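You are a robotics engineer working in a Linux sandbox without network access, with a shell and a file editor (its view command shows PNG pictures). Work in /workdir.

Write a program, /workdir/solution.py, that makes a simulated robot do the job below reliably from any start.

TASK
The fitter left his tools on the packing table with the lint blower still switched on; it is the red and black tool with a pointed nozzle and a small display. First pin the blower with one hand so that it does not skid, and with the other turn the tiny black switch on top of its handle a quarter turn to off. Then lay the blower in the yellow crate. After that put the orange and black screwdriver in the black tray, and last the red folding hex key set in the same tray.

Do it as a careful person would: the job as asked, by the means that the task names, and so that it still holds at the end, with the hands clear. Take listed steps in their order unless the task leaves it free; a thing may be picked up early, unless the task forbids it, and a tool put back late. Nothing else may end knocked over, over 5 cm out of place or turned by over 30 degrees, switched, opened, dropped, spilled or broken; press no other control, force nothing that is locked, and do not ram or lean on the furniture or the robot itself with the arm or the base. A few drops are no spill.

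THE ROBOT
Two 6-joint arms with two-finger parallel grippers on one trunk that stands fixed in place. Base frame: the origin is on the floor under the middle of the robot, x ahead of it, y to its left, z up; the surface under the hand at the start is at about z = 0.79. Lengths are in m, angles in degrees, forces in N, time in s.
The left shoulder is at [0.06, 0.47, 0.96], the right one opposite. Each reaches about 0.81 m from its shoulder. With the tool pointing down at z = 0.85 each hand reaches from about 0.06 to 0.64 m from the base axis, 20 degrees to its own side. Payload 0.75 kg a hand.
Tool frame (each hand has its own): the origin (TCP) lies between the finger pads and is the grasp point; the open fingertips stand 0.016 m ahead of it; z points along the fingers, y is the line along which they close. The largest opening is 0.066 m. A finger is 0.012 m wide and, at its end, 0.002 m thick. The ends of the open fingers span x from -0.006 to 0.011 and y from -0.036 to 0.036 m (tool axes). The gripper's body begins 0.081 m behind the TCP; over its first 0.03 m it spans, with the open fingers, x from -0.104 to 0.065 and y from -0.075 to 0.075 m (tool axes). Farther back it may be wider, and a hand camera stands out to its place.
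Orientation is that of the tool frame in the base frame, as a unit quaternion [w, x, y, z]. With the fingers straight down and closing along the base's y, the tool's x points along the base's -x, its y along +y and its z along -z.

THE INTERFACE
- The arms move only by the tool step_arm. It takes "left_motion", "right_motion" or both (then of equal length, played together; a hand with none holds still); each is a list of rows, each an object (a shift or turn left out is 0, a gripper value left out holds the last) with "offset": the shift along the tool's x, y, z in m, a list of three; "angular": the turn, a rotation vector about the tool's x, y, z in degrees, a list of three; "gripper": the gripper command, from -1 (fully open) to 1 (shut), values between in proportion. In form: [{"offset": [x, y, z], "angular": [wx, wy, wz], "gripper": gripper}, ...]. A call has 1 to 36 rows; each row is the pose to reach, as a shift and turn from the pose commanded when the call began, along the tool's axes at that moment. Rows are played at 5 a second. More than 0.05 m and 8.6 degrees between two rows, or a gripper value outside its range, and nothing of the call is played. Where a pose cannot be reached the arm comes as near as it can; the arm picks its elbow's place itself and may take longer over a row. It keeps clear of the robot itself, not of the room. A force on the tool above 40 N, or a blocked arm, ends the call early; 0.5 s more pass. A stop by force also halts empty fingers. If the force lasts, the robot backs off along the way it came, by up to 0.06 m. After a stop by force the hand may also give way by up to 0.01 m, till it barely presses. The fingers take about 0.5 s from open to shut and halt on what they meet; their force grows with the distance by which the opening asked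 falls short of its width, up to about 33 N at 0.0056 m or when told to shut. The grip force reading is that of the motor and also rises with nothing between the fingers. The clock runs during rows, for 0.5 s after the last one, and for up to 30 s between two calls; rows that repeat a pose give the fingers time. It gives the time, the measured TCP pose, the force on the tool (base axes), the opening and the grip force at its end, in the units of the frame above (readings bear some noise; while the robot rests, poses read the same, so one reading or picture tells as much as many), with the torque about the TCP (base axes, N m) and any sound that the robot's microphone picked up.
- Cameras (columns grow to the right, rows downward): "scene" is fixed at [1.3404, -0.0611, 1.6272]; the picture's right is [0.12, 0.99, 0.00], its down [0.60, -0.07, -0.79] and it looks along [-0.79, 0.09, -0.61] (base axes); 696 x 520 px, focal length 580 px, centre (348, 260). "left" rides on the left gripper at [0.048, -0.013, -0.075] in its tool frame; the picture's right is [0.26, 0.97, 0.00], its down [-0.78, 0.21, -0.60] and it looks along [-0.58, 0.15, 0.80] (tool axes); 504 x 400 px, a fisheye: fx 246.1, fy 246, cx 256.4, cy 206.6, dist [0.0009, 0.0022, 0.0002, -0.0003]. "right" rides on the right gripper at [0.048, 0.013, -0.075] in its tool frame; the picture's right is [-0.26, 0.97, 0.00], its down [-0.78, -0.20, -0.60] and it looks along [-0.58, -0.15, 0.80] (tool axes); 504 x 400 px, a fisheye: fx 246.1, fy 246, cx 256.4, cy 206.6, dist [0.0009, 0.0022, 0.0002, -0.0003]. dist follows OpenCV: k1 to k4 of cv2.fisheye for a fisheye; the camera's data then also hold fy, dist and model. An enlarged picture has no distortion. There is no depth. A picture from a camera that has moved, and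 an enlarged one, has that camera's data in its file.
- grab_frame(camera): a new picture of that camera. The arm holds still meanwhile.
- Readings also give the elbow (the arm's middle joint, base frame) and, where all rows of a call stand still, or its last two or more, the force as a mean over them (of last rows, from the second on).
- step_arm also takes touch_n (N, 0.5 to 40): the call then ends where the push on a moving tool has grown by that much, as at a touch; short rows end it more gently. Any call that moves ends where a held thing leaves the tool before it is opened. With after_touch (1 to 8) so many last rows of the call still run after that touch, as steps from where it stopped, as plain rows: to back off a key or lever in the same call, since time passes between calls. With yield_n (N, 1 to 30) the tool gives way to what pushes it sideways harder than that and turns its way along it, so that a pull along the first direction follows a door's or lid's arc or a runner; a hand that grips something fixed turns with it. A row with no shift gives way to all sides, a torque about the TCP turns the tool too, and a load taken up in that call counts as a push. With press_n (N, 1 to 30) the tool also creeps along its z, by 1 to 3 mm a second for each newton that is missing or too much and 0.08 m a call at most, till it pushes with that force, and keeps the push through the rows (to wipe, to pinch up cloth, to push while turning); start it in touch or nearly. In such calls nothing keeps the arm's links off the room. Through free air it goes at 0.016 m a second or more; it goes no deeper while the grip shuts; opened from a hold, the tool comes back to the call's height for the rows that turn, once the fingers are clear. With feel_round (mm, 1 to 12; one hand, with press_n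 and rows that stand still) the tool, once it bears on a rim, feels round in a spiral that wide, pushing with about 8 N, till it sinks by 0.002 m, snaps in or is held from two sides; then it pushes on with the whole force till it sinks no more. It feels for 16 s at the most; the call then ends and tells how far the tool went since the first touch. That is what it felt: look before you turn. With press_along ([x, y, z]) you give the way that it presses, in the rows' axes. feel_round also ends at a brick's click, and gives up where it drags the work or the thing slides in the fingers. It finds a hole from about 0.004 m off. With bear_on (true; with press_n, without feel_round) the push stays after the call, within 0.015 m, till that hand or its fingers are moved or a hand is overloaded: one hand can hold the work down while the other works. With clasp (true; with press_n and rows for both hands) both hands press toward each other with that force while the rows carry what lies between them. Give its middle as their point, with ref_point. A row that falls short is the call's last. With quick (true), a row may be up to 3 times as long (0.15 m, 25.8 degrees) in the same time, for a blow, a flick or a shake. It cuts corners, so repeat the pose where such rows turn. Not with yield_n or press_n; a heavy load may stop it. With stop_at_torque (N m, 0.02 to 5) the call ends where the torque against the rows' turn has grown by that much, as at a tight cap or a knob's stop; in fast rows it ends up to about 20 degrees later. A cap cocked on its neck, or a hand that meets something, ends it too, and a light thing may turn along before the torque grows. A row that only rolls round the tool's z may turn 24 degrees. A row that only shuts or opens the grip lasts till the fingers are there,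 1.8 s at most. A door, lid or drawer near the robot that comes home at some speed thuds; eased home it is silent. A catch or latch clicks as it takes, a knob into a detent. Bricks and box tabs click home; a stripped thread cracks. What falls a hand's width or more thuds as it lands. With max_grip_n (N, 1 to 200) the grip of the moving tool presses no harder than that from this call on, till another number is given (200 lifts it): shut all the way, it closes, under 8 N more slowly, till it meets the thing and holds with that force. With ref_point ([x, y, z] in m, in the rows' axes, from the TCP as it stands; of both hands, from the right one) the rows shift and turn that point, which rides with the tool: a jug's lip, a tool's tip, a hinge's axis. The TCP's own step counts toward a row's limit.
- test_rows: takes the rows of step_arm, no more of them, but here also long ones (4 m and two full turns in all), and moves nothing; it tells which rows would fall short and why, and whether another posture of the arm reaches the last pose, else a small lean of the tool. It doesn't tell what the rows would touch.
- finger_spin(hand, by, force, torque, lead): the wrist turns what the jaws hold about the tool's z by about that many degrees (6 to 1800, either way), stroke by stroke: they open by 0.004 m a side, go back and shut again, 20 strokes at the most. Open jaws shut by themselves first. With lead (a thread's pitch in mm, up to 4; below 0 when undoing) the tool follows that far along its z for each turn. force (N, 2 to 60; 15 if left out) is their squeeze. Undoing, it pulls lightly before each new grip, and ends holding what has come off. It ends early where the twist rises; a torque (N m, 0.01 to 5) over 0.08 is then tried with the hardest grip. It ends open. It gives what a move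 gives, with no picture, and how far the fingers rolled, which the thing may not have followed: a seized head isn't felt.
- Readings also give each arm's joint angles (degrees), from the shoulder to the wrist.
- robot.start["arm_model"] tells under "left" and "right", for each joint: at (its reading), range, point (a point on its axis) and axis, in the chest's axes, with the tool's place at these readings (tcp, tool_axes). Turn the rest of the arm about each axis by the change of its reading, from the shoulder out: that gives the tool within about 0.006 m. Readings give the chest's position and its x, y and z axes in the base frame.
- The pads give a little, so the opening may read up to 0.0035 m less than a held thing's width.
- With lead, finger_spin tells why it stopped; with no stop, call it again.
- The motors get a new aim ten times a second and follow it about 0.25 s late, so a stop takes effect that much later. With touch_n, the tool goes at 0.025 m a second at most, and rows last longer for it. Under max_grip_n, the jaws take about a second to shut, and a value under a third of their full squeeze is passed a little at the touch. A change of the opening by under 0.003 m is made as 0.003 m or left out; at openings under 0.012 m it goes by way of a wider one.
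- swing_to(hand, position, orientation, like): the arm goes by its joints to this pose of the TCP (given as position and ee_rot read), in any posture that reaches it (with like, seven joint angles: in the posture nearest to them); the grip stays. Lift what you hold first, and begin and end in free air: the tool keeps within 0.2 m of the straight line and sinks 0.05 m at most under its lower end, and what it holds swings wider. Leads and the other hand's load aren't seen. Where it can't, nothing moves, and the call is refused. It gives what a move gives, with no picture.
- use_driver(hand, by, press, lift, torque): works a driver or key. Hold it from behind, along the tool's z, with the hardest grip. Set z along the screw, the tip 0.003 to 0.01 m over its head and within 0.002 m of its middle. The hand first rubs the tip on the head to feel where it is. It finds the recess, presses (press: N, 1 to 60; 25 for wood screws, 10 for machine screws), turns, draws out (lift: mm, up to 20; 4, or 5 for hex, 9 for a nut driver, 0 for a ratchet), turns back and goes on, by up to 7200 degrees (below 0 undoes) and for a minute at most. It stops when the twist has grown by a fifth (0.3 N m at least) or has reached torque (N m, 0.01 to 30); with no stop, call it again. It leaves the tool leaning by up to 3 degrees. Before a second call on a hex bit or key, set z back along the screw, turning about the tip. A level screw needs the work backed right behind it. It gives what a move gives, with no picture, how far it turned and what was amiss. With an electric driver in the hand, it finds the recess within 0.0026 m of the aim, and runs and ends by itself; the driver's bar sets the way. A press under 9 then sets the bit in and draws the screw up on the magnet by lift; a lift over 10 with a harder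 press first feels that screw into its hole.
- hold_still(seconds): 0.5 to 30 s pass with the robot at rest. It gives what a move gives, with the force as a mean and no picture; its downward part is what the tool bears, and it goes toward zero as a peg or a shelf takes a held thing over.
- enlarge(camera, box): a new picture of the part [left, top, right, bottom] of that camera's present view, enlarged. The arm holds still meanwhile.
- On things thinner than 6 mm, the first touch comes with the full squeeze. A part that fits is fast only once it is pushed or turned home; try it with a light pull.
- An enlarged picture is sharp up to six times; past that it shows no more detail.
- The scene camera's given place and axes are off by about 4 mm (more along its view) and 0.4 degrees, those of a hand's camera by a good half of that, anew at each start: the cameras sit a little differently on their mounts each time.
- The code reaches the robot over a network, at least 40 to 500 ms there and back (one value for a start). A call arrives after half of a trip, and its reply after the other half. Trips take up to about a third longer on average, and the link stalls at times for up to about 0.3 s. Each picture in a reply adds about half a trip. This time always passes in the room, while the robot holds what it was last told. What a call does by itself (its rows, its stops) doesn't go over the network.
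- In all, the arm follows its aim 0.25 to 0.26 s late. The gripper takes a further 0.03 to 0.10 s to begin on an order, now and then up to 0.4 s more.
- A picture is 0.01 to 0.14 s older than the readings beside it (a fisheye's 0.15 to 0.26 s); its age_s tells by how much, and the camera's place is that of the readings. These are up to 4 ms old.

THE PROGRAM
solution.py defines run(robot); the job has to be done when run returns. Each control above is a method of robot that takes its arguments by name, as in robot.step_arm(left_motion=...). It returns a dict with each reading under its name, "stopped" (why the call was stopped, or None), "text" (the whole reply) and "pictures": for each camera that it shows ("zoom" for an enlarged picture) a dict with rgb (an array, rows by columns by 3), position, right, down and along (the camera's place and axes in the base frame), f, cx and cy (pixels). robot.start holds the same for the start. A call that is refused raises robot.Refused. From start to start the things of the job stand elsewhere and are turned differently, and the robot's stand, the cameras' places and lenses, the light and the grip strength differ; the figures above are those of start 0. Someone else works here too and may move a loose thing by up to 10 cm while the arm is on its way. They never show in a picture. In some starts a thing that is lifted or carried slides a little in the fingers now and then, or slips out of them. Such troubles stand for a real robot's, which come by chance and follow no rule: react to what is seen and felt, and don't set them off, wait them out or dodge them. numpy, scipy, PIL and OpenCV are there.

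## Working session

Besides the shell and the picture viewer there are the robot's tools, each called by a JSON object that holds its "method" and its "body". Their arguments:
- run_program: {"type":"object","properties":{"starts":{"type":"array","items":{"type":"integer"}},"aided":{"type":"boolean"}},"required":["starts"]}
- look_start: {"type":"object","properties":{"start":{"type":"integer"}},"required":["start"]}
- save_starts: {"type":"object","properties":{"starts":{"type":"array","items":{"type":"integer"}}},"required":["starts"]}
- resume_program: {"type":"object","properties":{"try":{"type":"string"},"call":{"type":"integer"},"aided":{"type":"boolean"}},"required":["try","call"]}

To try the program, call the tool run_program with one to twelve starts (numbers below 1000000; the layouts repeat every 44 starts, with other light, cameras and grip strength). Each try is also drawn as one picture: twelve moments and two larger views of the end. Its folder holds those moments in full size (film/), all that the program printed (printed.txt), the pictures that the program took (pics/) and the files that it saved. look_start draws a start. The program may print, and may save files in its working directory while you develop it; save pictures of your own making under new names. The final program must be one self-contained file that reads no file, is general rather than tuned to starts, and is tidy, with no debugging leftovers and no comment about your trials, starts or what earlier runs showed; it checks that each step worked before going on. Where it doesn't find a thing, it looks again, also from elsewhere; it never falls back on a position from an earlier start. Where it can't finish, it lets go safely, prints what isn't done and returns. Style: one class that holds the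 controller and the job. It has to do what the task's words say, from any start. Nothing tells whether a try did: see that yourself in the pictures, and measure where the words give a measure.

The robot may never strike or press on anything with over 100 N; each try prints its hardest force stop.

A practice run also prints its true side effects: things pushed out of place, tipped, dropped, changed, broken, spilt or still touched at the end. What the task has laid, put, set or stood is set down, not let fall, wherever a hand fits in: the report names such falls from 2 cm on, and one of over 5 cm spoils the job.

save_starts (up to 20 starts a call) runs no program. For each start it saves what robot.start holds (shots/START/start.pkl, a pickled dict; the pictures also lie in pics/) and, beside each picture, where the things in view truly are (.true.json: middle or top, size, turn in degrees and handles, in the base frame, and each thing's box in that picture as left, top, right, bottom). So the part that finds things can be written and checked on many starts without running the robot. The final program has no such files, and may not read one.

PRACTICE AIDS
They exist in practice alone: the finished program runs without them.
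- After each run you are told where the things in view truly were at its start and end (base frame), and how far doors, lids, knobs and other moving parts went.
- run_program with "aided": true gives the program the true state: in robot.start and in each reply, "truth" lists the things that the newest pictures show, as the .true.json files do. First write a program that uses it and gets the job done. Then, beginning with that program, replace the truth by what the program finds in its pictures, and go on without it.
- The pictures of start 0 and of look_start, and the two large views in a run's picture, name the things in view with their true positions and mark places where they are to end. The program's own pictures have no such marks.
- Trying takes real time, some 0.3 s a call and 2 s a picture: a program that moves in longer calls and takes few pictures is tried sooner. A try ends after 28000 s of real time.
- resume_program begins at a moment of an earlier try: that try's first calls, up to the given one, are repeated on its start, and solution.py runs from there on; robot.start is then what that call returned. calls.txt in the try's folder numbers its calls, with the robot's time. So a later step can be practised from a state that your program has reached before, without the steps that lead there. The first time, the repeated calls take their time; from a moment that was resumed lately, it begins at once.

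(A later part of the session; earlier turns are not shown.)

{"method": "run_program", "body": {"starts": [1060,1061,1062,1063,1064,1065,1066,1067,1068,1069,1070,1071]}}

```text
start 1060: the program ran to its end; ended at 233 s after 134 calls; force stops 0; side effects: none; picture: runs/028_start1060/film.png
truly, at the start (base frame, m): lint blower middle [0.419, -0.025, 0.807], turned -103.0 degrees; lint blower switch middle [0.437, 0.056, 0.835], turned to 90.0 degrees (shut 0.0, open 90.0); steamed yarn crate top [0.45, 0.311, 0.794], turned -174.0 degrees; cross screwdriver middle [0.316, -0.302, 0.805], turned -54.0 degrees; condensate tray top [0.463, -0.53, 0.794], turned -173.0 degrees; hex key set middle [0.485, -0.312, 0.804], turned 31.0 degrees; steamed yarn crate middle [0.45, 0.311, 0.84], turned -174.0 degrees; condensate tray middle [0.463, -0.53, 0.82], turned -173.0 degrees
truly, at the end (base frame, m): lint blower middle [0.458, 0.284, 0.811], turned -160.0 degrees; lint blower switch middle [0.536, 0.313, 0.839], turned to 0.0 degrees (shut 0.0, open 90.0); steamed yarn crate top [0.45, 0.311, 0.794], turned -174.0 degrees; cross screwdriver middle [0.473, -0.557, 0.809], turned -6.0 degrees; condensate tray top [0.464, -0.53, 0.794], turned -173.0 degrees; hex key set middle [0.499, -0.494, 0.808], turned 7.0 degrees; steamed yarn crate middle [0.45, 0.311, 0.84], turned -174.0 degrees
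truly, parts that move: lint blower switch turns from 0 (shut) to 90 (open) degrees: 90 at the start, -0 to 90 on the way, 0 at the end
Trying again: the screwdriver is somewhere else now.
Done.

start 1061: the program ran to its end; ended at 327 s after 183 calls; force stops 0; side effects: none; picture: runs/028_start1061/film.png
truly, at the start (base frame, m): lint blower middle [0.433, 0.069, 0.807], turned -141.0 degrees; lint blower switch middle [0.497, 0.12, 0.835], turned to 90.0 degrees (shut 0.0, open 90.0); steamed yarn crate top [0.435, 0.529, 0.794], turned -57.0 degrees; cross screwdriver middle [0.324, -0.294, 0.805], turned -125.0 degrees; condensate tray top [0.591, -0.357, 0.794], turned 19.0 degrees; hex key set middle [0.632, -0.078, 0.804], turned 57.0 degrees; condensate tray middle [0.591, -0.357, 0.82], turned 19.0 degrees
truly, at the end (base frame, m): lint blower middle [0.457, 0.514, 0.811], turned -57.0 degrees; lint blower switch middle [0.412, 0.583, 0.839], turned to 0.0 degrees (shut 0.0, open 90.0); steamed yarn crate top [0.435, 0.529, 0.794], turned -57.0 degrees; cross screwdriver middle [0.58, -0.334, 0.809], turned -174.0 degrees; condensate tray top [0.592, -0.361, 0.794], turned 19.0 degrees; hex key set middle [0.569, -0.4, 0.808], turned 3.0 degrees
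truly, parts that move: lint blower switch turns from 0 (shut) to 90 (open) degrees: 90 at the start, 0 to 90 on the way, 0 at the end
Trying again: the blower is not pinned.
Done.

start 1062: the program ran to its end; ended at 272 s after 150 calls; force stops 0; side effects: none; picture: runs/028_start1062/film.png
truly, at the start (base frame, m): lint blower middle [0.431, -0.232, 0.807], turned -86.0 degrees; lint blower switch middle [0.425, -0.15, 0.835], turned to 90.0 degrees (shut 0.0, open 90.0); steamed yarn crate top [0.447, 0.3, 0.794], turned -37.0 degrees; cross screwdriver middle [0.275, -0.34, 0.805], turned 118.0 degrees; condensate tray top [0.526, -0.561, 0.794], turned -4.0 degrees; hex key set middle [0.573, -0.296, 0.804], turned 65.0 degrees; steamed yarn crate middle [0.447, 0.3, 0.84], turned -37.0 degrees; condensate tray middle [0.526, -0.561, 0.82], turned -4.0 degrees
truly, at the end (base frame, m): lint blower middle [0.472, 0.295, 0.811], turned -37.0 degrees; lint blower switch middle [0.406, 0.345, 0.839], turned to 0.0 degrees (shut 0.0, open 90.0); steamed yarn crate top [0.447, 0.3, 0.794], turned -37.0 degrees; cross screwdriver middle [0.525, -0.596, 0.809], turned -19.0 degrees; condensate tray top [0.528, -0.561, 0.794], turned -4.0 degrees; hex key set middle [0.577, -0.55, 0.808], turned -5.0 degrees; steamed yarn crate middle [0.447, 0.3, 0.84], turned -37.0 degrees
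truly, parts that move: lint blower switch turns from 0 (shut) to 90 (open) degrees: 90 at the start, -0 to 90 on the way, 0 at the end
Done.

start 1063: the program ran to its end; ended at 293 s after 161 calls; force stops 0; side effects: none; picture: runs/028_start1063/film.png
truly, at the start (base frame, m): lint blower middle [0.412, -0.029, 0.807], turned -54.0 degrees; lint blower switch middle [0.363, 0.037, 0.835], turned to 90.0 degrees (shut 0.0, open 90.0); steamed yarn crate top [0.495, 0.4, 0.794], turned 151.0 degrees; cross screwdriver middle [0.309, -0.4, 0.805], turned 92.0 degrees; condensate tray top [0.579, -0.542, 0.794], turned 46.0 degrees; hex key set middle [0.573, -0.252, 0.804], turned 165.0 degrees; condensate tray middle [0.579, -0.542, 0.82], turned 46.0 degrees
truly, at the end (base frame, m): lint blower middle [0.522, 0.401, 0.811], turned -30.0 degrees; lint blower switch middle [0.45, 0.442, 0.839], turned to 0.0 degrees (shut 0.0, open 90.0); steamed yarn crate top [0.495, 0.4, 0.794], turned 151.0 degrees; cross screwdriver middle [0.556, -0.519, 0.809], turned 61.0 degrees; condensate tray top [0.581, -0.543, 0.794], turned 46.0 degrees; hex key set middle [0.619, -0.532, 0.808], turned 62.0 degrees
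truly, parts that move: lint blower switch turns from 0 (shut) to 90 (open) degrees: 90 at the start, -0 to 90 on the way, 0 at the end
Trying again: the blower slipped out of the left hand.
Trying again: the hex key set slipped out of the right hand.
Done.

start 1064: the program ran to its end; ended at 296 s after 163 calls; force stops 0; side effects: none; picture: runs/028_start1064/film.png
truly, at the start (base frame, m): lint blower middle [0.428, -0.241, 0.807], turned -82.0 degrees; lint blower switch middle [0.417, -0.16, 0.835], turned to 90.0 degrees (shut 0.0, open 90.0); steamed yarn crate top [0.469, 0.281, 0.794], turned 148.0 degrees; cross screwdriver middle [0.306, -0.539, 0.805], turned 113.0 degrees; condensate tray top [0.527, -0.575, 0.794], turned -89.0 degrees; hex key set middle [0.623, -0.281, 0.804], turned -114.0 degrees; steamed yarn crate middle [0.469, 0.281, 0.84], turned 148.0 degrees
truly, at the end (base frame, m): lint blower middle [0.496, 0.28, 0.811], turned -32.0 degrees; lint blower switch middle [0.426, 0.323, 0.839], turned to 0.0 degrees (shut 0.0, open 90.0); steamed yarn crate top [0.469, 0.281, 0.794], turned 148.0 degrees; cross screwdriver middle [0.497, -0.58, 0.809], turned 108.0 degrees; condensate tray top [0.529, -0.575, 0.794], turned -89.0 degrees; hex key set middle [0.555, -0.54, 0.808], turned 109.0 degrees; steamed yarn crate middle [0.469, 0.281, 0.84], turned 148.0 degrees
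truly, parts that move: lint blower switch turns from 0 (shut) to 90 (open) degrees: 90 at the start, -0 to 90 on the way, 0 at the end
Trying again: the blower is somewhere else now.
Done.

start 1065: the program ran to its end; ended at 333 s after 155 calls; force stops 0; side effects: none; picture: runs/028_start1065/film.png
truly, at the start (base frame, m): lint blower middle [0.513, 0.072, 0.807], turned -94.0 degrees; lint blower switch middle [0.519, 0.154, 0.835], turned to 90.0 degrees (shut 0.0, open 90.0); steamed yarn crate top [0.403, 0.515, 0.794], turned -89.0 degrees; cross screwdriver middle [0.364, -0.103, 0.805], turned -86.0 degrees; condensate tray top [0.493, -0.448, 0.794], turned -174.0 degrees; hex key set middle [0.675, -0.184, 0.804], turned -162.0 degrees; condensate tray middle [0.493, -0.448, 0.82], turned -174.0 degrees
truly, at the end (base frame, m): lint blower middle [0.426, 0.502, 0.811], turned -73.0 degrees; lint blower switch middle [0.402, 0.58, 0.839], turned to 0.0 degrees (shut 0.0, open 90.0); steamed yarn crate top [0.403, 0.515, 0.794], turned -89.0 degrees; cross screwdriver middle [0.5, -0.476, 0.809], turned -159.0 degrees; condensate tray top [0.493, -0.448, 0.794], turned -174.0 degrees; hex key set middle [0.473, -0.419, 0.808], turned -157.0 degrees
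truly, parts that move: lint blower switch turns from 0 (shut) to 90 (open) degrees: 90 at the start, -0 to 90 on the way, 0 at the end
Done.

start 1066: the program ran to its end; ended at 329 s after 151 calls; force stops 0; side effects: none; picture: runs/028_start1066/film.png
truly, at the start (base frame, m): lint blower middle [0.426, 0.173, 0.807], turned -27.0 degrees; lint blower switch middle [0.353, 0.21, 0.835], turned to 90.0 degrees (shut 0.0, open 90.0); steamed yarn crate top [0.443, 0.584, 0.794], turned 112.0 degrees; cross screwdriver middle [0.366, -0.097, 0.805], turned 87.0 degrees; condensate tray top [0.599, -0.33, 0.794], turned -27.0 degrees; hex key set middle [0.445, -0.092, 0.804], turned 63.0 degrees
truly, at the end (base frame, m): lint blower middle [0.466, 0.568, 0.811], turned -68.0 degrees; lint blower switch middle [0.435, 0.645, 0.839], turned to 0.0 degrees (shut 0.0, open 90.0); steamed yarn crate top [0.443, 0.584, 0.794], turned 112.0 degrees; cross screwdriver middle [0.62, -0.294, 0.809], turned -11.0 degrees; condensate tray top [0.602, -0.329, 0.794], turned -27.0 degrees; hex key set middle [0.628, -0.354, 0.808], turned -27.0 degrees
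truly, parts that move: lint blower switch turns from 0 (shut) to 90 (open) degrees: 90 at the start, -0 to 90 on the way, 0 at the end
Done.

start 1067: the program ran to its end; ended at 296 s after 158 calls; force stops 0; side effects: none; picture: runs/028_start1067/film.png
truly, at the start (base frame, m): lint blower middle [0.509, -0.157, 0.807], turned -116.0 degrees; lint blower switch middle [0.544, -0.082, 0.835], turned to 90.0 degrees (shut 0.0, open 90.0); steamed yarn crate top [0.381, 0.302, 0.794], turned 80.0 degrees; cross screwdriver middle [0.279, -0.517, 0.805], turned -106.0 degrees; condensate tray top [0.593, -0.466, 0.794], turned 69.0 degrees; hex key set middle [0.661, -0.228, 0.804], turned 160.0 degrees; condensate tray middle [0.593, -0.466, 0.82], turned 69.0 degrees; steamed yarn crate middle [0.381, 0.302, 0.84], turned 80.0 degrees
truly, at the end (base frame, m): lint blower middle [0.404, 0.276, 0.811], turned -85.0 degrees; lint blower switch middle [0.397, 0.359, 0.839], turned to 0.0 degrees (shut 0.0, open 90.0); steamed yarn crate top [0.381, 0.302, 0.794], turned 80.0 degrees; cross screwdriver middle [0.568, -0.45, 0.809], turned 82.0 degrees; condensate tray top [0.594, -0.466, 0.794], turned 69.0 degrees; hex key set middle [0.623, -0.425, 0.808], turned -96.0 degrees; steamed yarn crate middle [0.381, 0.302, 0.84], turned 80.0 degrees
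truly, parts that move: lint blower switch turns from 0 (shut) to 90 (open) degrees: 90 at the start, -0 to 90 on the way, 0 at the end
Done.

start 1068: the program ran to its end; ended at 302 s after 164 calls; force stops 0; side effects: none; picture: runs/028_start1068/film.png
truly, at the start (base frame, m): lint blower middle [0.523, -0.142, 0.807], turned -83.0 degrees; lint blower switch middle [0.512, -0.06, 0.835], turned to 90.0 degrees (shut 0.0, open 90.0); steamed yarn crate top [0.466, 0.302, 0.794], turned 60.0 degrees; cross screwdriver middle [0.327, -0.42, 0.805], turned 64.0 degrees; condensate tray top [0.635, -0.604, 0.794], turned 171.0 degrees; hex key set middle [0.649, -0.372, 0.804], turned 11.0 degrees; steamed yarn crate middle [0.466, 0.302, 0.84], turned 60.0 degrees
truly, at the end (base frame, m): lint blower middle [0.476, 0.274, 0.811], turned -122.0 degrees; lint blower switch middle [0.52, 0.344, 0.839], turned to 0.0 degrees (shut 0.0, open 90.0); steamed yarn crate top [0.466, 0.302, 0.794], turned 60.0 degrees; cross screwdriver middle [0.645, -0.568, 0.809], turned 4.0 degrees; condensate tray top [0.636, -0.604, 0.794], turned 171.0 degrees; hex key set middle [0.673, -0.639, 0.808], turned -9.0 degrees; steamed yarn crate middle [0.466, 0.302, 0.84], turned 60.0 degrees
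truly, parts that move: lint blower switch turns from 0 (shut) to 90 (open) degrees: 90 at the start, -0 to 90 on the way, 0 at the end
Trying again: the blower slipped out of the left hand.
Done.

start 1069: the program ran to its end; ended at 293 s after 168 calls; force stops 0; side effects: none; picture: runs/028_start1069/film.png
truly, at the start (base frame, m): lint blower middle [0.506, -0.118, 0.807], turned -103.0 degrees; lint blower switch middle [0.524, -0.037, 0.835], turned to 90.0 degrees (shut 0.0, open 90.0); steamed yarn crate top [0.448, 0.282, 0.794], turned -136.0 degrees; cross screwdriver middle [0.367, -0.326, 0.805], turned -173.0 degrees; condensate tray top [0.52, -0.594, 0.794], turned 46.0 degrees; hex key set middle [0.579, -0.357, 0.804], turned 1.0 degrees; steamed yarn crate middle [0.448, 0.282, 0.84], turned -136.0 degrees
truly, at the end (base frame, m): lint blower middle [0.459, 0.25, 0.811], turned 28.0 degrees; lint blower switch middle [0.386, 0.211, 0.839], turned to 0.0 degrees (shut 0.0, open 90.0); steamed yarn crate top [0.448, 0.282, 0.794], turned -136.0 degrees; cross screwdriver middle [0.498, -0.574, 0.809], turned -149.0 degrees; condensate tray top [0.52, -0.594, 0.794], turned 46.0 degrees; hex key set middle [0.509, -0.629, 0.808], turned 32.0 degrees; steamed yarn crate middle [0.448, 0.282, 0.84], turned -136.0 degrees
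truly, parts that move: lint blower switch turns from 0 (shut) to 90 (open) degrees: 90 at the start, 0 to 90 on the way, 0 at the end
Trying again: the blower slipped out of the left hand.
Done.

start 1070: the program ran to its end; ended at 259 s after 138 calls; force stops 0; side effects: none; picture: runs/028_start1070/film.png
truly, at the start (base frame, m): lint blower middle [0.355, 0.119, 0.807], turned -117.0 degrees; lint blower switch middle [0.393, 0.192, 0.835], turned to 90.0 degrees (shut 0.0, open 90.0); steamed yarn crate top [0.523, 0.489, 0.794], turned -90.0 degrees; cross screwdriver middle [0.281, -0.291, 0.805], turned -115.0 degrees; condensate tray top [0.594, -0.38, 0.794], turned 65.0 degrees; hex key set middle [0.515, -0.095, 0.804], turned 148.0 degrees
truly, at the end (base frame, m): lint blower middle [0.533, 0.474, 0.811], turned 92.0 degrees; lint blower switch middle [0.536, 0.392, 0.839], turned to 0.0 degrees (shut 0.0, open 90.0); steamed yarn crate top [0.523, 0.489, 0.794], turned -90.0 degrees; cross screwdriver middle [0.561, -0.366, 0.809], turned 79.0 degrees; condensate tray top [0.595, -0.38, 0.794], turned 65.0 degrees; hex key set middle [0.637, -0.345, 0.808], turned -115.0 degrees
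truly, parts that move: lint blower switch turns from 0 (shut) to 90 (open) degrees: 90 at the start, -0 to 90 on the way, 0 at the end
Trying again: the screwdriver is somewhere else now.
Done.

start 1071: the program ran to its end; ended at 307 s after 154 calls; force stops 0; side effects: none; picture: runs/028_start1071/film.png
truly, at the start (base frame, m): lint blower middle [0.399, -0.14, 0.807], turned -89.0 degrees; lint blower switch middle [0.397, -0.058, 0.835], turned to 90.0 degrees (shut 0.0, open 90.0); steamed yarn crate top [0.485, 0.306, 0.794], turned -63.0 degrees; cross screwdriver middle [0.35, -0.556, 0.805], turned 97.0 degrees; condensate tray top [0.609, -0.662, 0.794], turned 104.0 degrees; hex key set middle [0.47, -0.379, 0.804], turned -163.0 degrees; steamed yarn crate middle [0.485, 0.306, 0.84], turned -63.0 degrees
truly, at the end (base frame, m): lint blower middle [0.504, 0.289, 0.811], turned -63.0 degrees; lint blower switch middle [0.467, 0.362, 0.839], turned to 0.0 degrees (shut 0.0, open 90.0); steamed yarn crate top [0.485, 0.306, 0.794], turned -63.0 degrees; cross screwdriver middle [0.573, -0.669, 0.809], turned -93.0 degrees; condensate tray top [0.612, -0.663, 0.794], turned 104.0 degrees; hex key set middle [0.645, -0.693, 0.808], turned 119.0 degrees; steamed yarn crate middle [0.485, 0.306, 0.84], turned -63.0 degrees
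truly, parts that move: lint blower switch turns from 0 (shut) to 90 (open) degrees: 90 at the start, -0 to 90 on the way, 0 at the end
Trying again: the blower is somewhere else now.
Done.
```

View /workdir/runs/028_start1061/film.png

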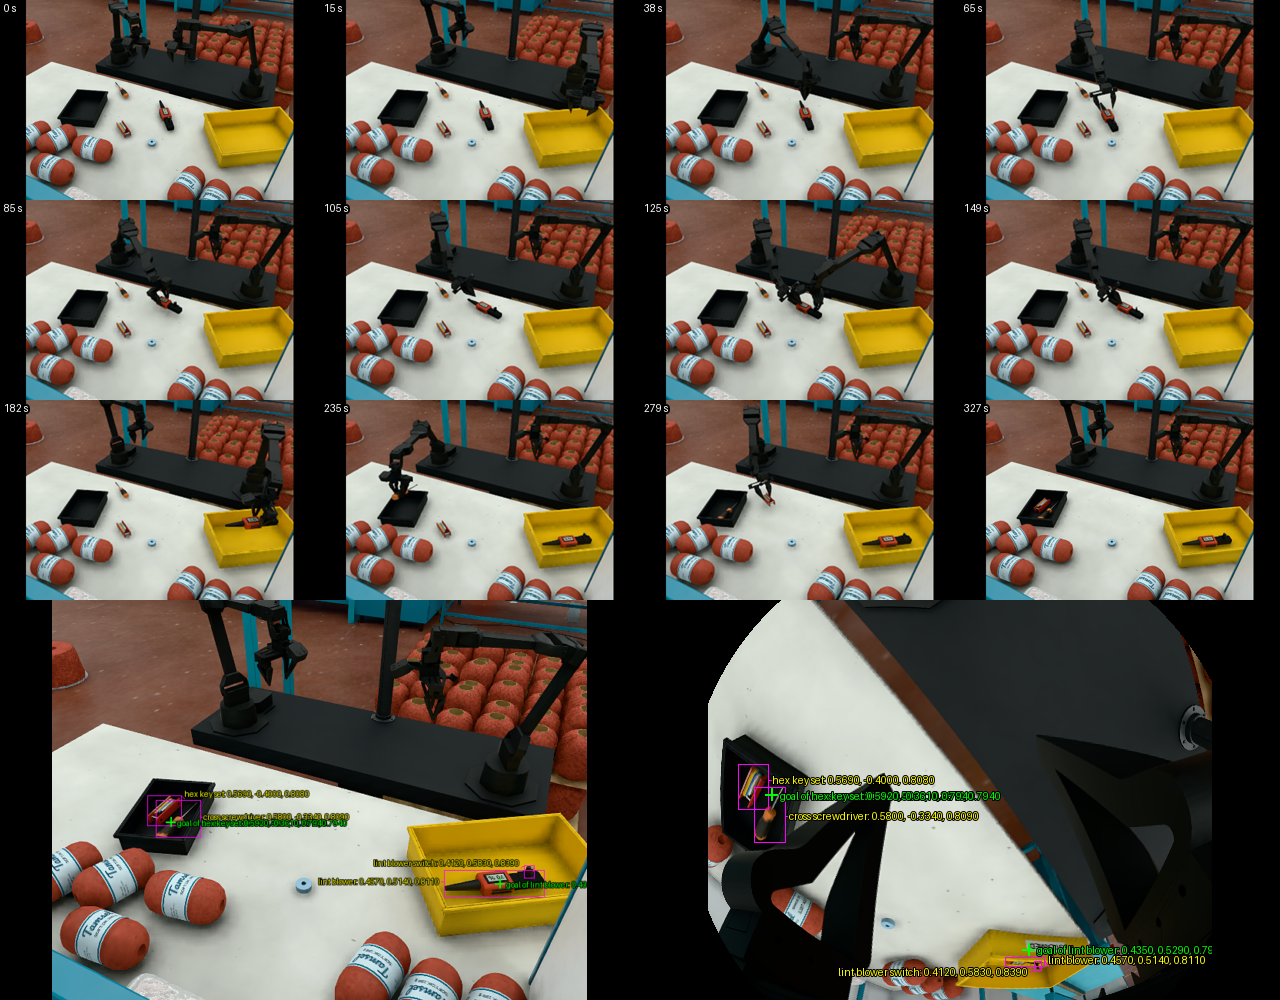

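```bash
cd /workdir && sed -n 1,60p runs/028_start1061/calls.txt | cut -c1-110 | awk 'NR>12' | head -48; ls runs/028_start1061/pics/*.png | xargs -n1 basename | tr '\n' ' '
```

```text
13 25.0 s grab_frame
14 32.5 s step_arm
15 32.7 s grab_frame
16 34.9 s step_arm
17 35.0 s grab_frame
18 36.4 s hold_still
19 36.5 s grab_frame
20 38.1 s step_arm
21 40.2 s step_arm
22 42.0 s step_arm
23 44.7 s step_arm
24 44.8 s grab_frame
25 49.4 s step_arm
26 50.3 s swing_to
27 55.0 s step_arm
28 55.1 s grab_frame
29 57.9 s grab_frame
30 62.2 s step_arm
31 62.4 s grab_frame
32 64.8 s step_arm
33 65.0 s grab_frame
34 66.3 s hold_still
35 66.4 s grab_frame
36 68.1 s step_arm
37 70.3 s step_arm
38 71.5 s step_arm
39 73.8 s step_arm
40 73.9 s grab_frame
41 79.7 s step_arm
42 79.8 s grab_frame
43 84.9 s step_arm
44 86.3 s step_arm
45 88.6 s step_arm
46 90.7 s step_arm
47 93.6 s step_arm
48 94.6 s step_arm
49 94.7 s grab_frame
50 99.4 s step_arm
51 99.5 s grab_frame
52 102.1 s step_arm
53 102.3 s grab_frame
54 103.7 s hold_still
55 103.8 s grab_frame
56 105.5 s step_arm
57 107.5 s step_arm
58 109.2 s step_arm
59 111.8 s step_arm
60 111.9 s grab_frame
000_left.png 000_right.png 000_scene.png 003_scene.png 004_zoom.png 005_zoom.png 007_zoom.png 010_left.png 011_left.png 015_right.png 016_right.png 019_right.png 021_right.png 023_right.png 030_right.png 035_right.png 036_right.png 039_right.png 042_right.png 044_right.png 050_right.png 053_right.png 062_right.png 065_right.png 067_right.png 069_right.png 076_right.png 078_left.png 080_left.png 083_left.png 084_left.png 085_zoom.png 086_right.png 099_left.png 100_left.png 101_zoom.png 110_left.png 112_left.png 114_left.png 121_left.png 124_left.png 125_left.png 133_left.png 134_left.png 135_zoom.png 136_left.png 140_right.png 141_right.png 143_right.png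 144_right.png 146_right.png 149_right.png 151_right.png 155_right.png 158_right.png 159_right.png 167_right.png 168_right.png 170_right.png 171_right.png 173_right.png 175_right.png 178_right.png 182_right.png 184_right.png 192_right.png 194_right.png 197_right.png 199_right.png 203_right.png 205_right.png 206_right.png 214_right.png 215_right.png 
```

{"method": "run_program", "body": {"starts": [1072,1073,1074,1075,1076,1077,1078,1079,1080,1081,1082,1083]}}

```text
start 1072: the program ran to its end; ended at 207 s after 126 calls; force stops 0; side effects: none; picture: runs/029_start1072/film.png
truly, at the start (base frame, m): lint blower middle [0.363, 0.05, 0.807], turned -154.0 degrees; lint blower switch middle [0.437, 0.087, 0.835], turned to 90.0 degrees (shut 0.0, open 90.0); steamed yarn crate top [0.484, 0.481, 0.794], turned 172.0 degrees; cross screwdriver middle [0.325, -0.206, 0.805], turned -14.0 degrees; condensate tray top [0.539, -0.402, 0.794], turned -95.0 degrees; hex key set middle [0.662, -0.169, 0.804], turned -177.0 degrees; condensate tray middle [0.539, -0.402, 0.82], turned -95.0 degrees
truly, at the end (base frame, m): lint blower middle [0.51, 0.488, 0.811], turned 171.0 degrees; lint blower switch middle [0.591, 0.475, 0.839], turned to 0.0 degrees (shut 0.0, open 90.0); steamed yarn crate top [0.484, 0.481, 0.794], turned 172.0 degrees; cross screwdriver middle [0.576, -0.406, 0.809], turned -79.0 degrees; condensate tray top [0.54, -0.402, 0.794], turned -95.0 degrees; hex key set middle [0.517, -0.397, 0.808], turned -80.0 degrees
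truly, parts that move: lint blower switch turns from 0 (shut) to 90 (open) degrees: 90 at the start, -0 to 90 on the way, 0 at the end
Done.

start 1073: the program ran to its end; ended at 301 s after 160 calls; force stops 1, the hardest at 40 N; side effects: none; picture: runs/029_start1073/film.png
truly, at the start (base frame, m): lint blower middle [0.431, -0.217, 0.807], turned -86.0 degrees; lint blower switch middle [0.426, -0.134, 0.835], turned to 90.0 degrees (shut 0.0, open 90.0); steamed yarn crate top [0.442, 0.218, 0.794], turned 150.0 degrees; cross screwdriver middle [0.285, -0.499, 0.805], turned 93.0 degrees; condensate tray top [0.508, -0.614, 0.794], turned 90.0 degrees; hex key set middle [0.569, -0.38, 0.804], turned 60.0 degrees; steamed yarn crate middle [0.442, 0.218, 0.84], turned 150.0 degrees; condensate tray middle [0.508, -0.614, 0.82], turned 90.0 degrees
truly, at the end (base frame, m): lint blower middle [0.468, 0.218, 0.811], turned -16.0 degrees; lint blower switch middle [0.389, 0.241, 0.839], turned to 0.0 degrees (shut 0.0, open 90.0); steamed yarn crate top [0.442, 0.218, 0.794], turned 150.0 degrees; cross screwdriver middle [0.477, -0.607, 0.809], turned 105.0 degrees; condensate tray top [0.508, -0.614, 0.794], turned 90.0 degrees; hex key set middle [0.537, -0.581, 0.808], turned -75.0 degrees; steamed yarn crate middle [0.442, 0.218, 0.84], turned 150.0 degrees
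truly, parts that move: lint blower switch turns from 0 (shut) to 90 (open) degrees: 90 at the start, -0 to 90 on the way, 0 at the end
Trying again: the blower is somewhere else now.
Done.

start 1074: the program ran to its end; ended at 242 s after 140 calls; force stops 0; side effects: none; picture: runs/029_start1074/film.png
truly, at the start (base frame, m): lint blower middle [0.44, 0.006, 0.807], turned -80.0 degrees; lint blower switch middle [0.425, 0.087, 0.835], turned to 90.0 degrees (shut 0.0, open 90.0); steamed yarn crate top [0.601, 0.372, 0.794], turned -95.0 degrees; cross screwdriver middle [0.301, -0.25, 0.805], turned -76.0 degrees; condensate tray top [0.586, -0.503, 0.794], turned 21.0 degrees; hex key set middle [0.449, -0.187, 0.804], turned 0.0 degrees; condensate tray middle [0.586, -0.503, 0.82], turned 21.0 degrees
truly, at the end (base frame, m): lint blower middle [0.602, 0.351, 0.811], turned -80.0 degrees; lint blower switch middle [0.588, 0.433, 0.839], turned to 0.0 degrees (shut 0.0, open 90.0); steamed yarn crate top [0.601, 0.372, 0.794], turned -95.0 degrees; cross screwdriver middle [0.575, -0.471, 0.809], turned -175.0 degrees; condensate tray top [0.587, -0.503, 0.794], turned 21.0 degrees; hex key set middle [0.565, -0.537, 0.808], turned 5.0 degrees
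truly, parts that move: lint blower switch turns from 0 (shut) to 90 (open) degrees: 90 at the start, -0 to 90 on the way, 0 at the end
Trying again: the screwdriver slipped out of the right hand.
Done.

start 1075: the program ran to its end; ended at 350 s after 173 calls; force stops 0; side effects: none; picture: runs/029_start1075/film.png
truly, at the start (base frame, m): lint blower middle [0.404, 0.226, 0.807], turned -163.0 degrees; lint blower switch middle [0.483, 0.25, 0.835], turned to 90.0 degrees (shut 0.0, open 90.0); steamed yarn crate top [0.467, 0.579, 0.794], turned -38.0 degrees; cross screwdriver middle [0.282, -0.23, 0.805], turned -45.0 degrees; condensate tray top [0.528, -0.137, 0.794], turned 4.0 degrees; hex key set middle [0.507, 0.024, 0.804], turned 157.0 degrees; condensate tray middle [0.528, -0.137, 0.82], turned 4.0 degrees; steamed yarn crate middle [0.467, 0.579, 0.84], turned -38.0 degrees; wax ring middle [0.65, 0.109, 0.798], turned -90.0 degrees
truly, at the end (base frame, m): lint blower middle [0.493, 0.573, 0.811], turned 140.0 degrees; lint blower switch middle [0.556, 0.519, 0.839], turned to 0.0 degrees (shut 0.0, open 90.0); cross screwdriver middle [0.533, -0.17, 0.809], turned -11.0 degrees; condensate tray top [0.529, -0.136, 0.794], turned 4.0 degrees; hex key set middle [0.578, -0.118, 0.808], turned 3.0 degrees
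truly, parts that move: lint blower switch turns from 0 (shut) to 90 (open) degrees: 90 at the start, -0 to 90 on the way, 0 at the end
Done.

start 1076: the program ran to its end; ended at 304 s after 155 calls; force stops 0; side effects: none; picture: runs/029_start1076/film.png
truly, at the start (base frame, m): lint blower middle [0.453, -0.105, 0.807], turned -161.0 degrees; lint blower switch middle [0.532, -0.079, 0.835], turned to 90.0 degrees (shut 0.0, open 90.0); steamed yarn crate top [0.54, 0.193, 0.794], turned -169.0 degrees; cross screwdriver middle [0.284, -0.57, 0.805], turned 96.0 degrees; condensate tray top [0.641, -0.574, 0.794], turned -169.0 degrees; hex key set middle [0.668, -0.374, 0.804], turned -59.0 degrees; steamed yarn crate middle [0.54, 0.193, 0.84], turned -169.0 degrees
truly, at the end (base frame, m): lint blower middle [0.581, 0.212, 0.811], turned 11.0 degrees; lint blower switch middle [0.5, 0.196, 0.839], turned to 0.0 degrees (shut 0.0, open 90.0); steamed yarn crate top [0.54, 0.193, 0.794], turned -169.0 degrees; cross screwdriver middle [0.636, -0.543, 0.809], turned 25.0 degrees; condensate tray top [0.642, -0.574, 0.794], turned -169.0 degrees; hex key set middle [0.681, -0.591, 0.808], turned 12.0 degrees
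truly, parts that move: lint blower switch turns from 0 (shut) to 90 (open) degrees: 90 at the start, -0 to 90 on the way, 0 at the end
Done.

start 1077: the program ran to its end; ended at 215 s after 130 calls; force stops 0; side effects: none; picture: runs/029_start1077/film.png
truly, at the start (base frame, m): lint blower middle [0.411, 0.003, 0.807], turned -120.0 degrees; lint blower switch middle [0.452, 0.075, 0.835], turned to 90.0 degrees (shut 0.0, open 90.0); steamed yarn crate top [0.512, 0.429, 0.794], turned 132.0 degrees; cross screwdriver middle [0.316, -0.269, 0.805], turned 101.0 degrees; condensate tray top [0.608, -0.477, 0.794], turned 12.0 degrees; hex key set middle [0.522, -0.188, 0.804], turned 4.0 degrees
truly, at the end (base frame, m): lint blower middle [0.513, 0.46, 0.811], turned 116.0 degrees; lint blower switch middle [0.549, 0.386, 0.839], turned to 0.0 degrees (shut 0.0, open 90.0); steamed yarn crate top [0.512, 0.429, 0.794], turned 132.0 degrees; cross screwdriver middle [0.616, -0.518, 0.809], turned -6.0 degrees; condensate tray top [0.61, -0.477, 0.794], turned 12.0 degrees; hex key set middle [0.639, -0.454, 0.808], turned 11.0 degrees
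truly, parts that move: lint blower switch turns from 0 (shut) to 90 (open) degrees: 90 at the start, -0 to 90 on the way, 0 at the end
Done.

start 1078: the program ran to its end; ended at 335 s after 171 calls; force stops 0; side effects: none; picture: runs/029_start1078/film.png
truly, at the start (base frame, m): lint blower middle [0.463, -0.068, 0.807], turned -108.0 degrees; lint blower switch middle [0.488, 0.011, 0.835], turned to 90.0 degrees (shut 0.0, open 90.0); steamed yarn crate top [0.473, 0.389, 0.794], turned -74.0 degrees; cross screwdriver middle [0.343, -0.418, 0.805], turned -95.0 degrees; condensate tray top [0.537, -0.523, 0.794], turned -73.0 degrees; hex key set middle [0.63, -0.172, 0.804], turned -153.0 degrees; condensate tray middle [0.537, -0.523, 0.82], turned -73.0 degrees
truly, at the end (base frame, m): lint blower middle [0.506, 0.376, 0.811], turned -59.0 degrees; lint blower switch middle [0.464, 0.447, 0.839], turned to 0.0 degrees (shut 0.0, open 90.0); steamed yarn crate top [0.473, 0.389, 0.794], turned -75.0 degrees; cross screwdriver middle [0.504, -0.533, 0.809], turned 123.0 degrees; condensate tray top [0.538, -0.523, 0.794], turned -73.0 degrees; hex key set middle [0.564, -0.484, 0.808], turned 125.0 degrees; steamed yarn crate middle [0.473, 0.389, 0.84], turned -75.0 degrees
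truly, parts that move: lint blower switch turns from 0 (shut) to 90 (open) degrees: 90 at the start, -0 to 90 on the way, 0 at the end
Trying again: the blower is somewhere else now.
Done.

start 1079: the program ran to its end; ended at 325 s after 172 calls; force stops 0; side effects: none; picture: runs/029_start1079/film.png
truly, at the start (base frame, m): lint blower middle [0.377, -0.013, 0.807], turned -165.0 degrees; lint blower switch middle [0.456, 0.009, 0.835], turned to 90.0 degrees (shut 0.0, open 90.0); steamed yarn crate top [0.501, 0.468, 0.794], turned 101.0 degrees; cross screwdriver middle [0.361, -0.281, 0.805], turned 151.0 degrees; condensate tray top [0.644, -0.463, 0.794], turned -12.0 degrees; hex key set middle [0.673, -0.166, 0.804], turned -40.0 degrees
truly, at the end (base frame, m): lint blower middle [0.506, 0.449, 0.811], turned -94.0 degrees; lint blower switch middle [0.512, 0.531, 0.839], turned to 0.0 degrees (shut 0.0, open 90.0); steamed yarn crate top [0.501, 0.468, 0.794], turned 100.0 degrees; cross screwdriver middle [0.641, -0.487, 0.809], turned -25.0 degrees; condensate tray top [0.647, -0.463, 0.794], turned -12.0 degrees; hex key set middle [0.693, -0.444, 0.808], turned -26.0 degrees
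truly, parts that move: lint blower switch turns from 0 (shut) to 90 (open) degrees: 90 at the start, -0 to 90 on the way, 0 at the end
Trying again: the blower is somewhere else now.
Done.

start 1080: the program ran to its end; ended at 295 s after 133 calls; force stops 0; side effects: none; picture: runs/029_start1080/film.png
truly, at the start (base frame, m): lint blower middle [0.564, 0.063, 0.807], turned -78.0 degrees; lint blower switch middle [0.547, 0.144, 0.835], turned to 90.0 degrees (shut 0.0, open 90.0); steamed yarn crate top [0.465, 0.44, 0.794], turned 15.0 degrees; cross screwdriver middle [0.394, -0.156, 0.805], turned 9.0 degrees; condensate tray top [0.474, -0.389, 0.794], turned -80.0 degrees; hex key set middle [0.603, -0.127, 0.804], turned 176.0 degrees; condensate tray middle [0.474, -0.389, 0.82], turned -80.0 degrees; steamed yarn crate middle [0.465, 0.44, 0.84], turned 15.0 degrees; wax ring middle [0.65, 0.054, 0.798], turned -90.0 degrees
truly, at the end (base frame, m): lint blower middle [0.473, 0.467, 0.811], turned 31.0 degrees; lint blower switch middle [0.403, 0.424, 0.839], turned to 0.0 degrees (shut 0.0, open 90.0); steamed yarn crate top [0.465, 0.44, 0.794], turned 15.0 degrees; cross screwdriver middle [0.512, -0.383, 0.809], turned -64.0 degrees; condensate tray top [0.476, -0.389, 0.794], turned -80.0 degrees; hex key set middle [0.472, -0.438, 0.808], turned 101.0 degrees; condensate tray middle [0.476, -0.389, 0.82], turned -80.0 degrees
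truly, parts that move: lint blower switch turns from 0 (shut) to 90 (open) degrees: 90 at the start, -0 to 90 on the way, 0 at the end
Trying again: the hex key set is somewhere else now.
Done.

start 1081: the program ran to its end; ended at 233 s after 128 calls; force stops 0; side effects: none; picture: runs/029_start1081/film.png
truly, at the start (base frame, m): lint blower middle [0.374, 0.043, 0.807], turned -123.0 degrees; lint blower switch middle [0.42, 0.112, 0.835], turned to 90.0 degrees (shut 0.0, open 90.0); steamed yarn crate top [0.454, 0.375, 0.794], turned -180.0 degrees; cross screwdriver middle [0.311, -0.401, 0.805], turned -75.0 degrees; condensate tray top [0.539, -0.516, 0.794], turned -4.0 degrees; hex key set middle [0.63, -0.178, 0.804], turned -163.0 degrees; steamed yarn crate middle [0.454, 0.375, 0.84], turned -180.0 degrees
truly, at the end (base frame, m): lint blower middle [0.442, 0.364, 0.811], turned 0.0 degrees; lint blower switch middle [0.359, 0.364, 0.839], turned to 0.0 degrees (shut 0.0, open 90.0); steamed yarn crate top [0.454, 0.375, 0.794], turned -180.0 degrees; cross screwdriver middle [0.546, -0.482, 0.809], turned 11.0 degrees; condensate tray top [0.541, -0.513, 0.794], turned -4.0 degrees; hex key set middle [0.583, -0.543, 0.808], turned 175.0 degrees; steamed yarn crate middle [0.454, 0.375, 0.84], turned -180.0 degrees
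truly, parts that move: lint blower switch turns from 0 (shut) to 90 (open) degrees: 90 at the start, -0 to 90 on the way, 0 at the end
Done.

start 1082: the program ran to its end; ended at 244 s after 145 calls; force stops 0; side effects: none; picture: runs/029_start1082/film.png
truly, at the start (base frame, m): lint blower middle [0.426, 0.075, 0.807], turned -78.0 degrees; lint blower switch middle [0.408, 0.156, 0.835], turned to 90.0 degrees (shut 0.0, open 90.0); steamed yarn crate top [0.417, 0.499, 0.794], turned 161.0 degrees; cross screwdriver middle [0.305, -0.127, 0.805], turned 163.0 degrees; condensate tray top [0.489, -0.357, 0.794], turned -121.0 degrees; hex key set middle [0.627, -0.075, 0.804], turned 7.0 degrees; condensate tray middle [0.489, -0.357, 0.82], turned -121.0 degrees
truly, at the end (base frame, m): lint blower middle [0.442, 0.507, 0.811], turned -34.0 degrees; lint blower switch middle [0.374, 0.553, 0.839], turned to 0.0 degrees (shut 0.0, open 90.0); steamed yarn crate top [0.417, 0.499, 0.794], turned 161.0 degrees; cross screwdriver middle [0.466, -0.34, 0.809], turned -136.0 degrees; condensate tray top [0.489, -0.357, 0.794], turned -121.0 degrees; hex key set middle [0.493, -0.398, 0.808], turned 44.0 degrees; condensate tray middle [0.489, -0.357, 0.82], turned -121.0 degrees; steamed yarn crate middle [0.417, 0.499, 0.84], turned 161.0 degrees
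truly, parts that move: lint blower switch turns from 0 (shut) to 90 (open) degrees: 90 at the start, -0 to 90 on the way, 0 at the end
Done.

start 1083: the program ran to its end; ended at 315 s after 153 calls; force stops 0; side effects: none; picture: runs/029_start1083/film.png
truly, at the start (base frame, m): lint blower middle [0.379, -0.167, 0.807], turned -155.0 degrees; lint blower switch middle [0.454, -0.132, 0.835], turned to 90.0 degrees (shut 0.0, open 90.0); steamed yarn crate top [0.465, 0.293, 0.794], turned -90.0 degrees; cross screwdriver middle [0.285, -0.368, 0.805], turned -131.0 degrees; condensate tray top [0.579, -0.518, 0.794], turned 141.0 degrees; hex key set middle [0.543, -0.268, 0.804], turned 88.0 degrees; steamed yarn crate middle [0.465, 0.293, 0.84], turned -90.0 degrees; condensate tray middle [0.579, -0.518, 0.82], turned 141.0 degrees
truly, at the end (base frame, m): lint blower middle [0.487, 0.278, 0.811], turned -73.0 degrees; lint blower switch middle [0.463, 0.357, 0.839], turned to 0.0 degrees (shut 0.0, open 90.0); steamed yarn crate top [0.465, 0.293, 0.794], turned -90.0 degrees; cross screwdriver middle [0.562, -0.543, 0.809], turned -54.0 degrees; condensate tray top [0.581, -0.518, 0.794], turned 141.0 degrees; hex key set middle [0.62, -0.526, 0.808], turned -54.0 degrees; steamed yarn crate middle [0.465, 0.293, 0.84], turned -90.0 degrees
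truly, parts that move: lint blower switch turns from 0 (shut) to 90 (open) degrees: 90 at the start, -0 to 90 on the way, 0 at the end
Done.
```

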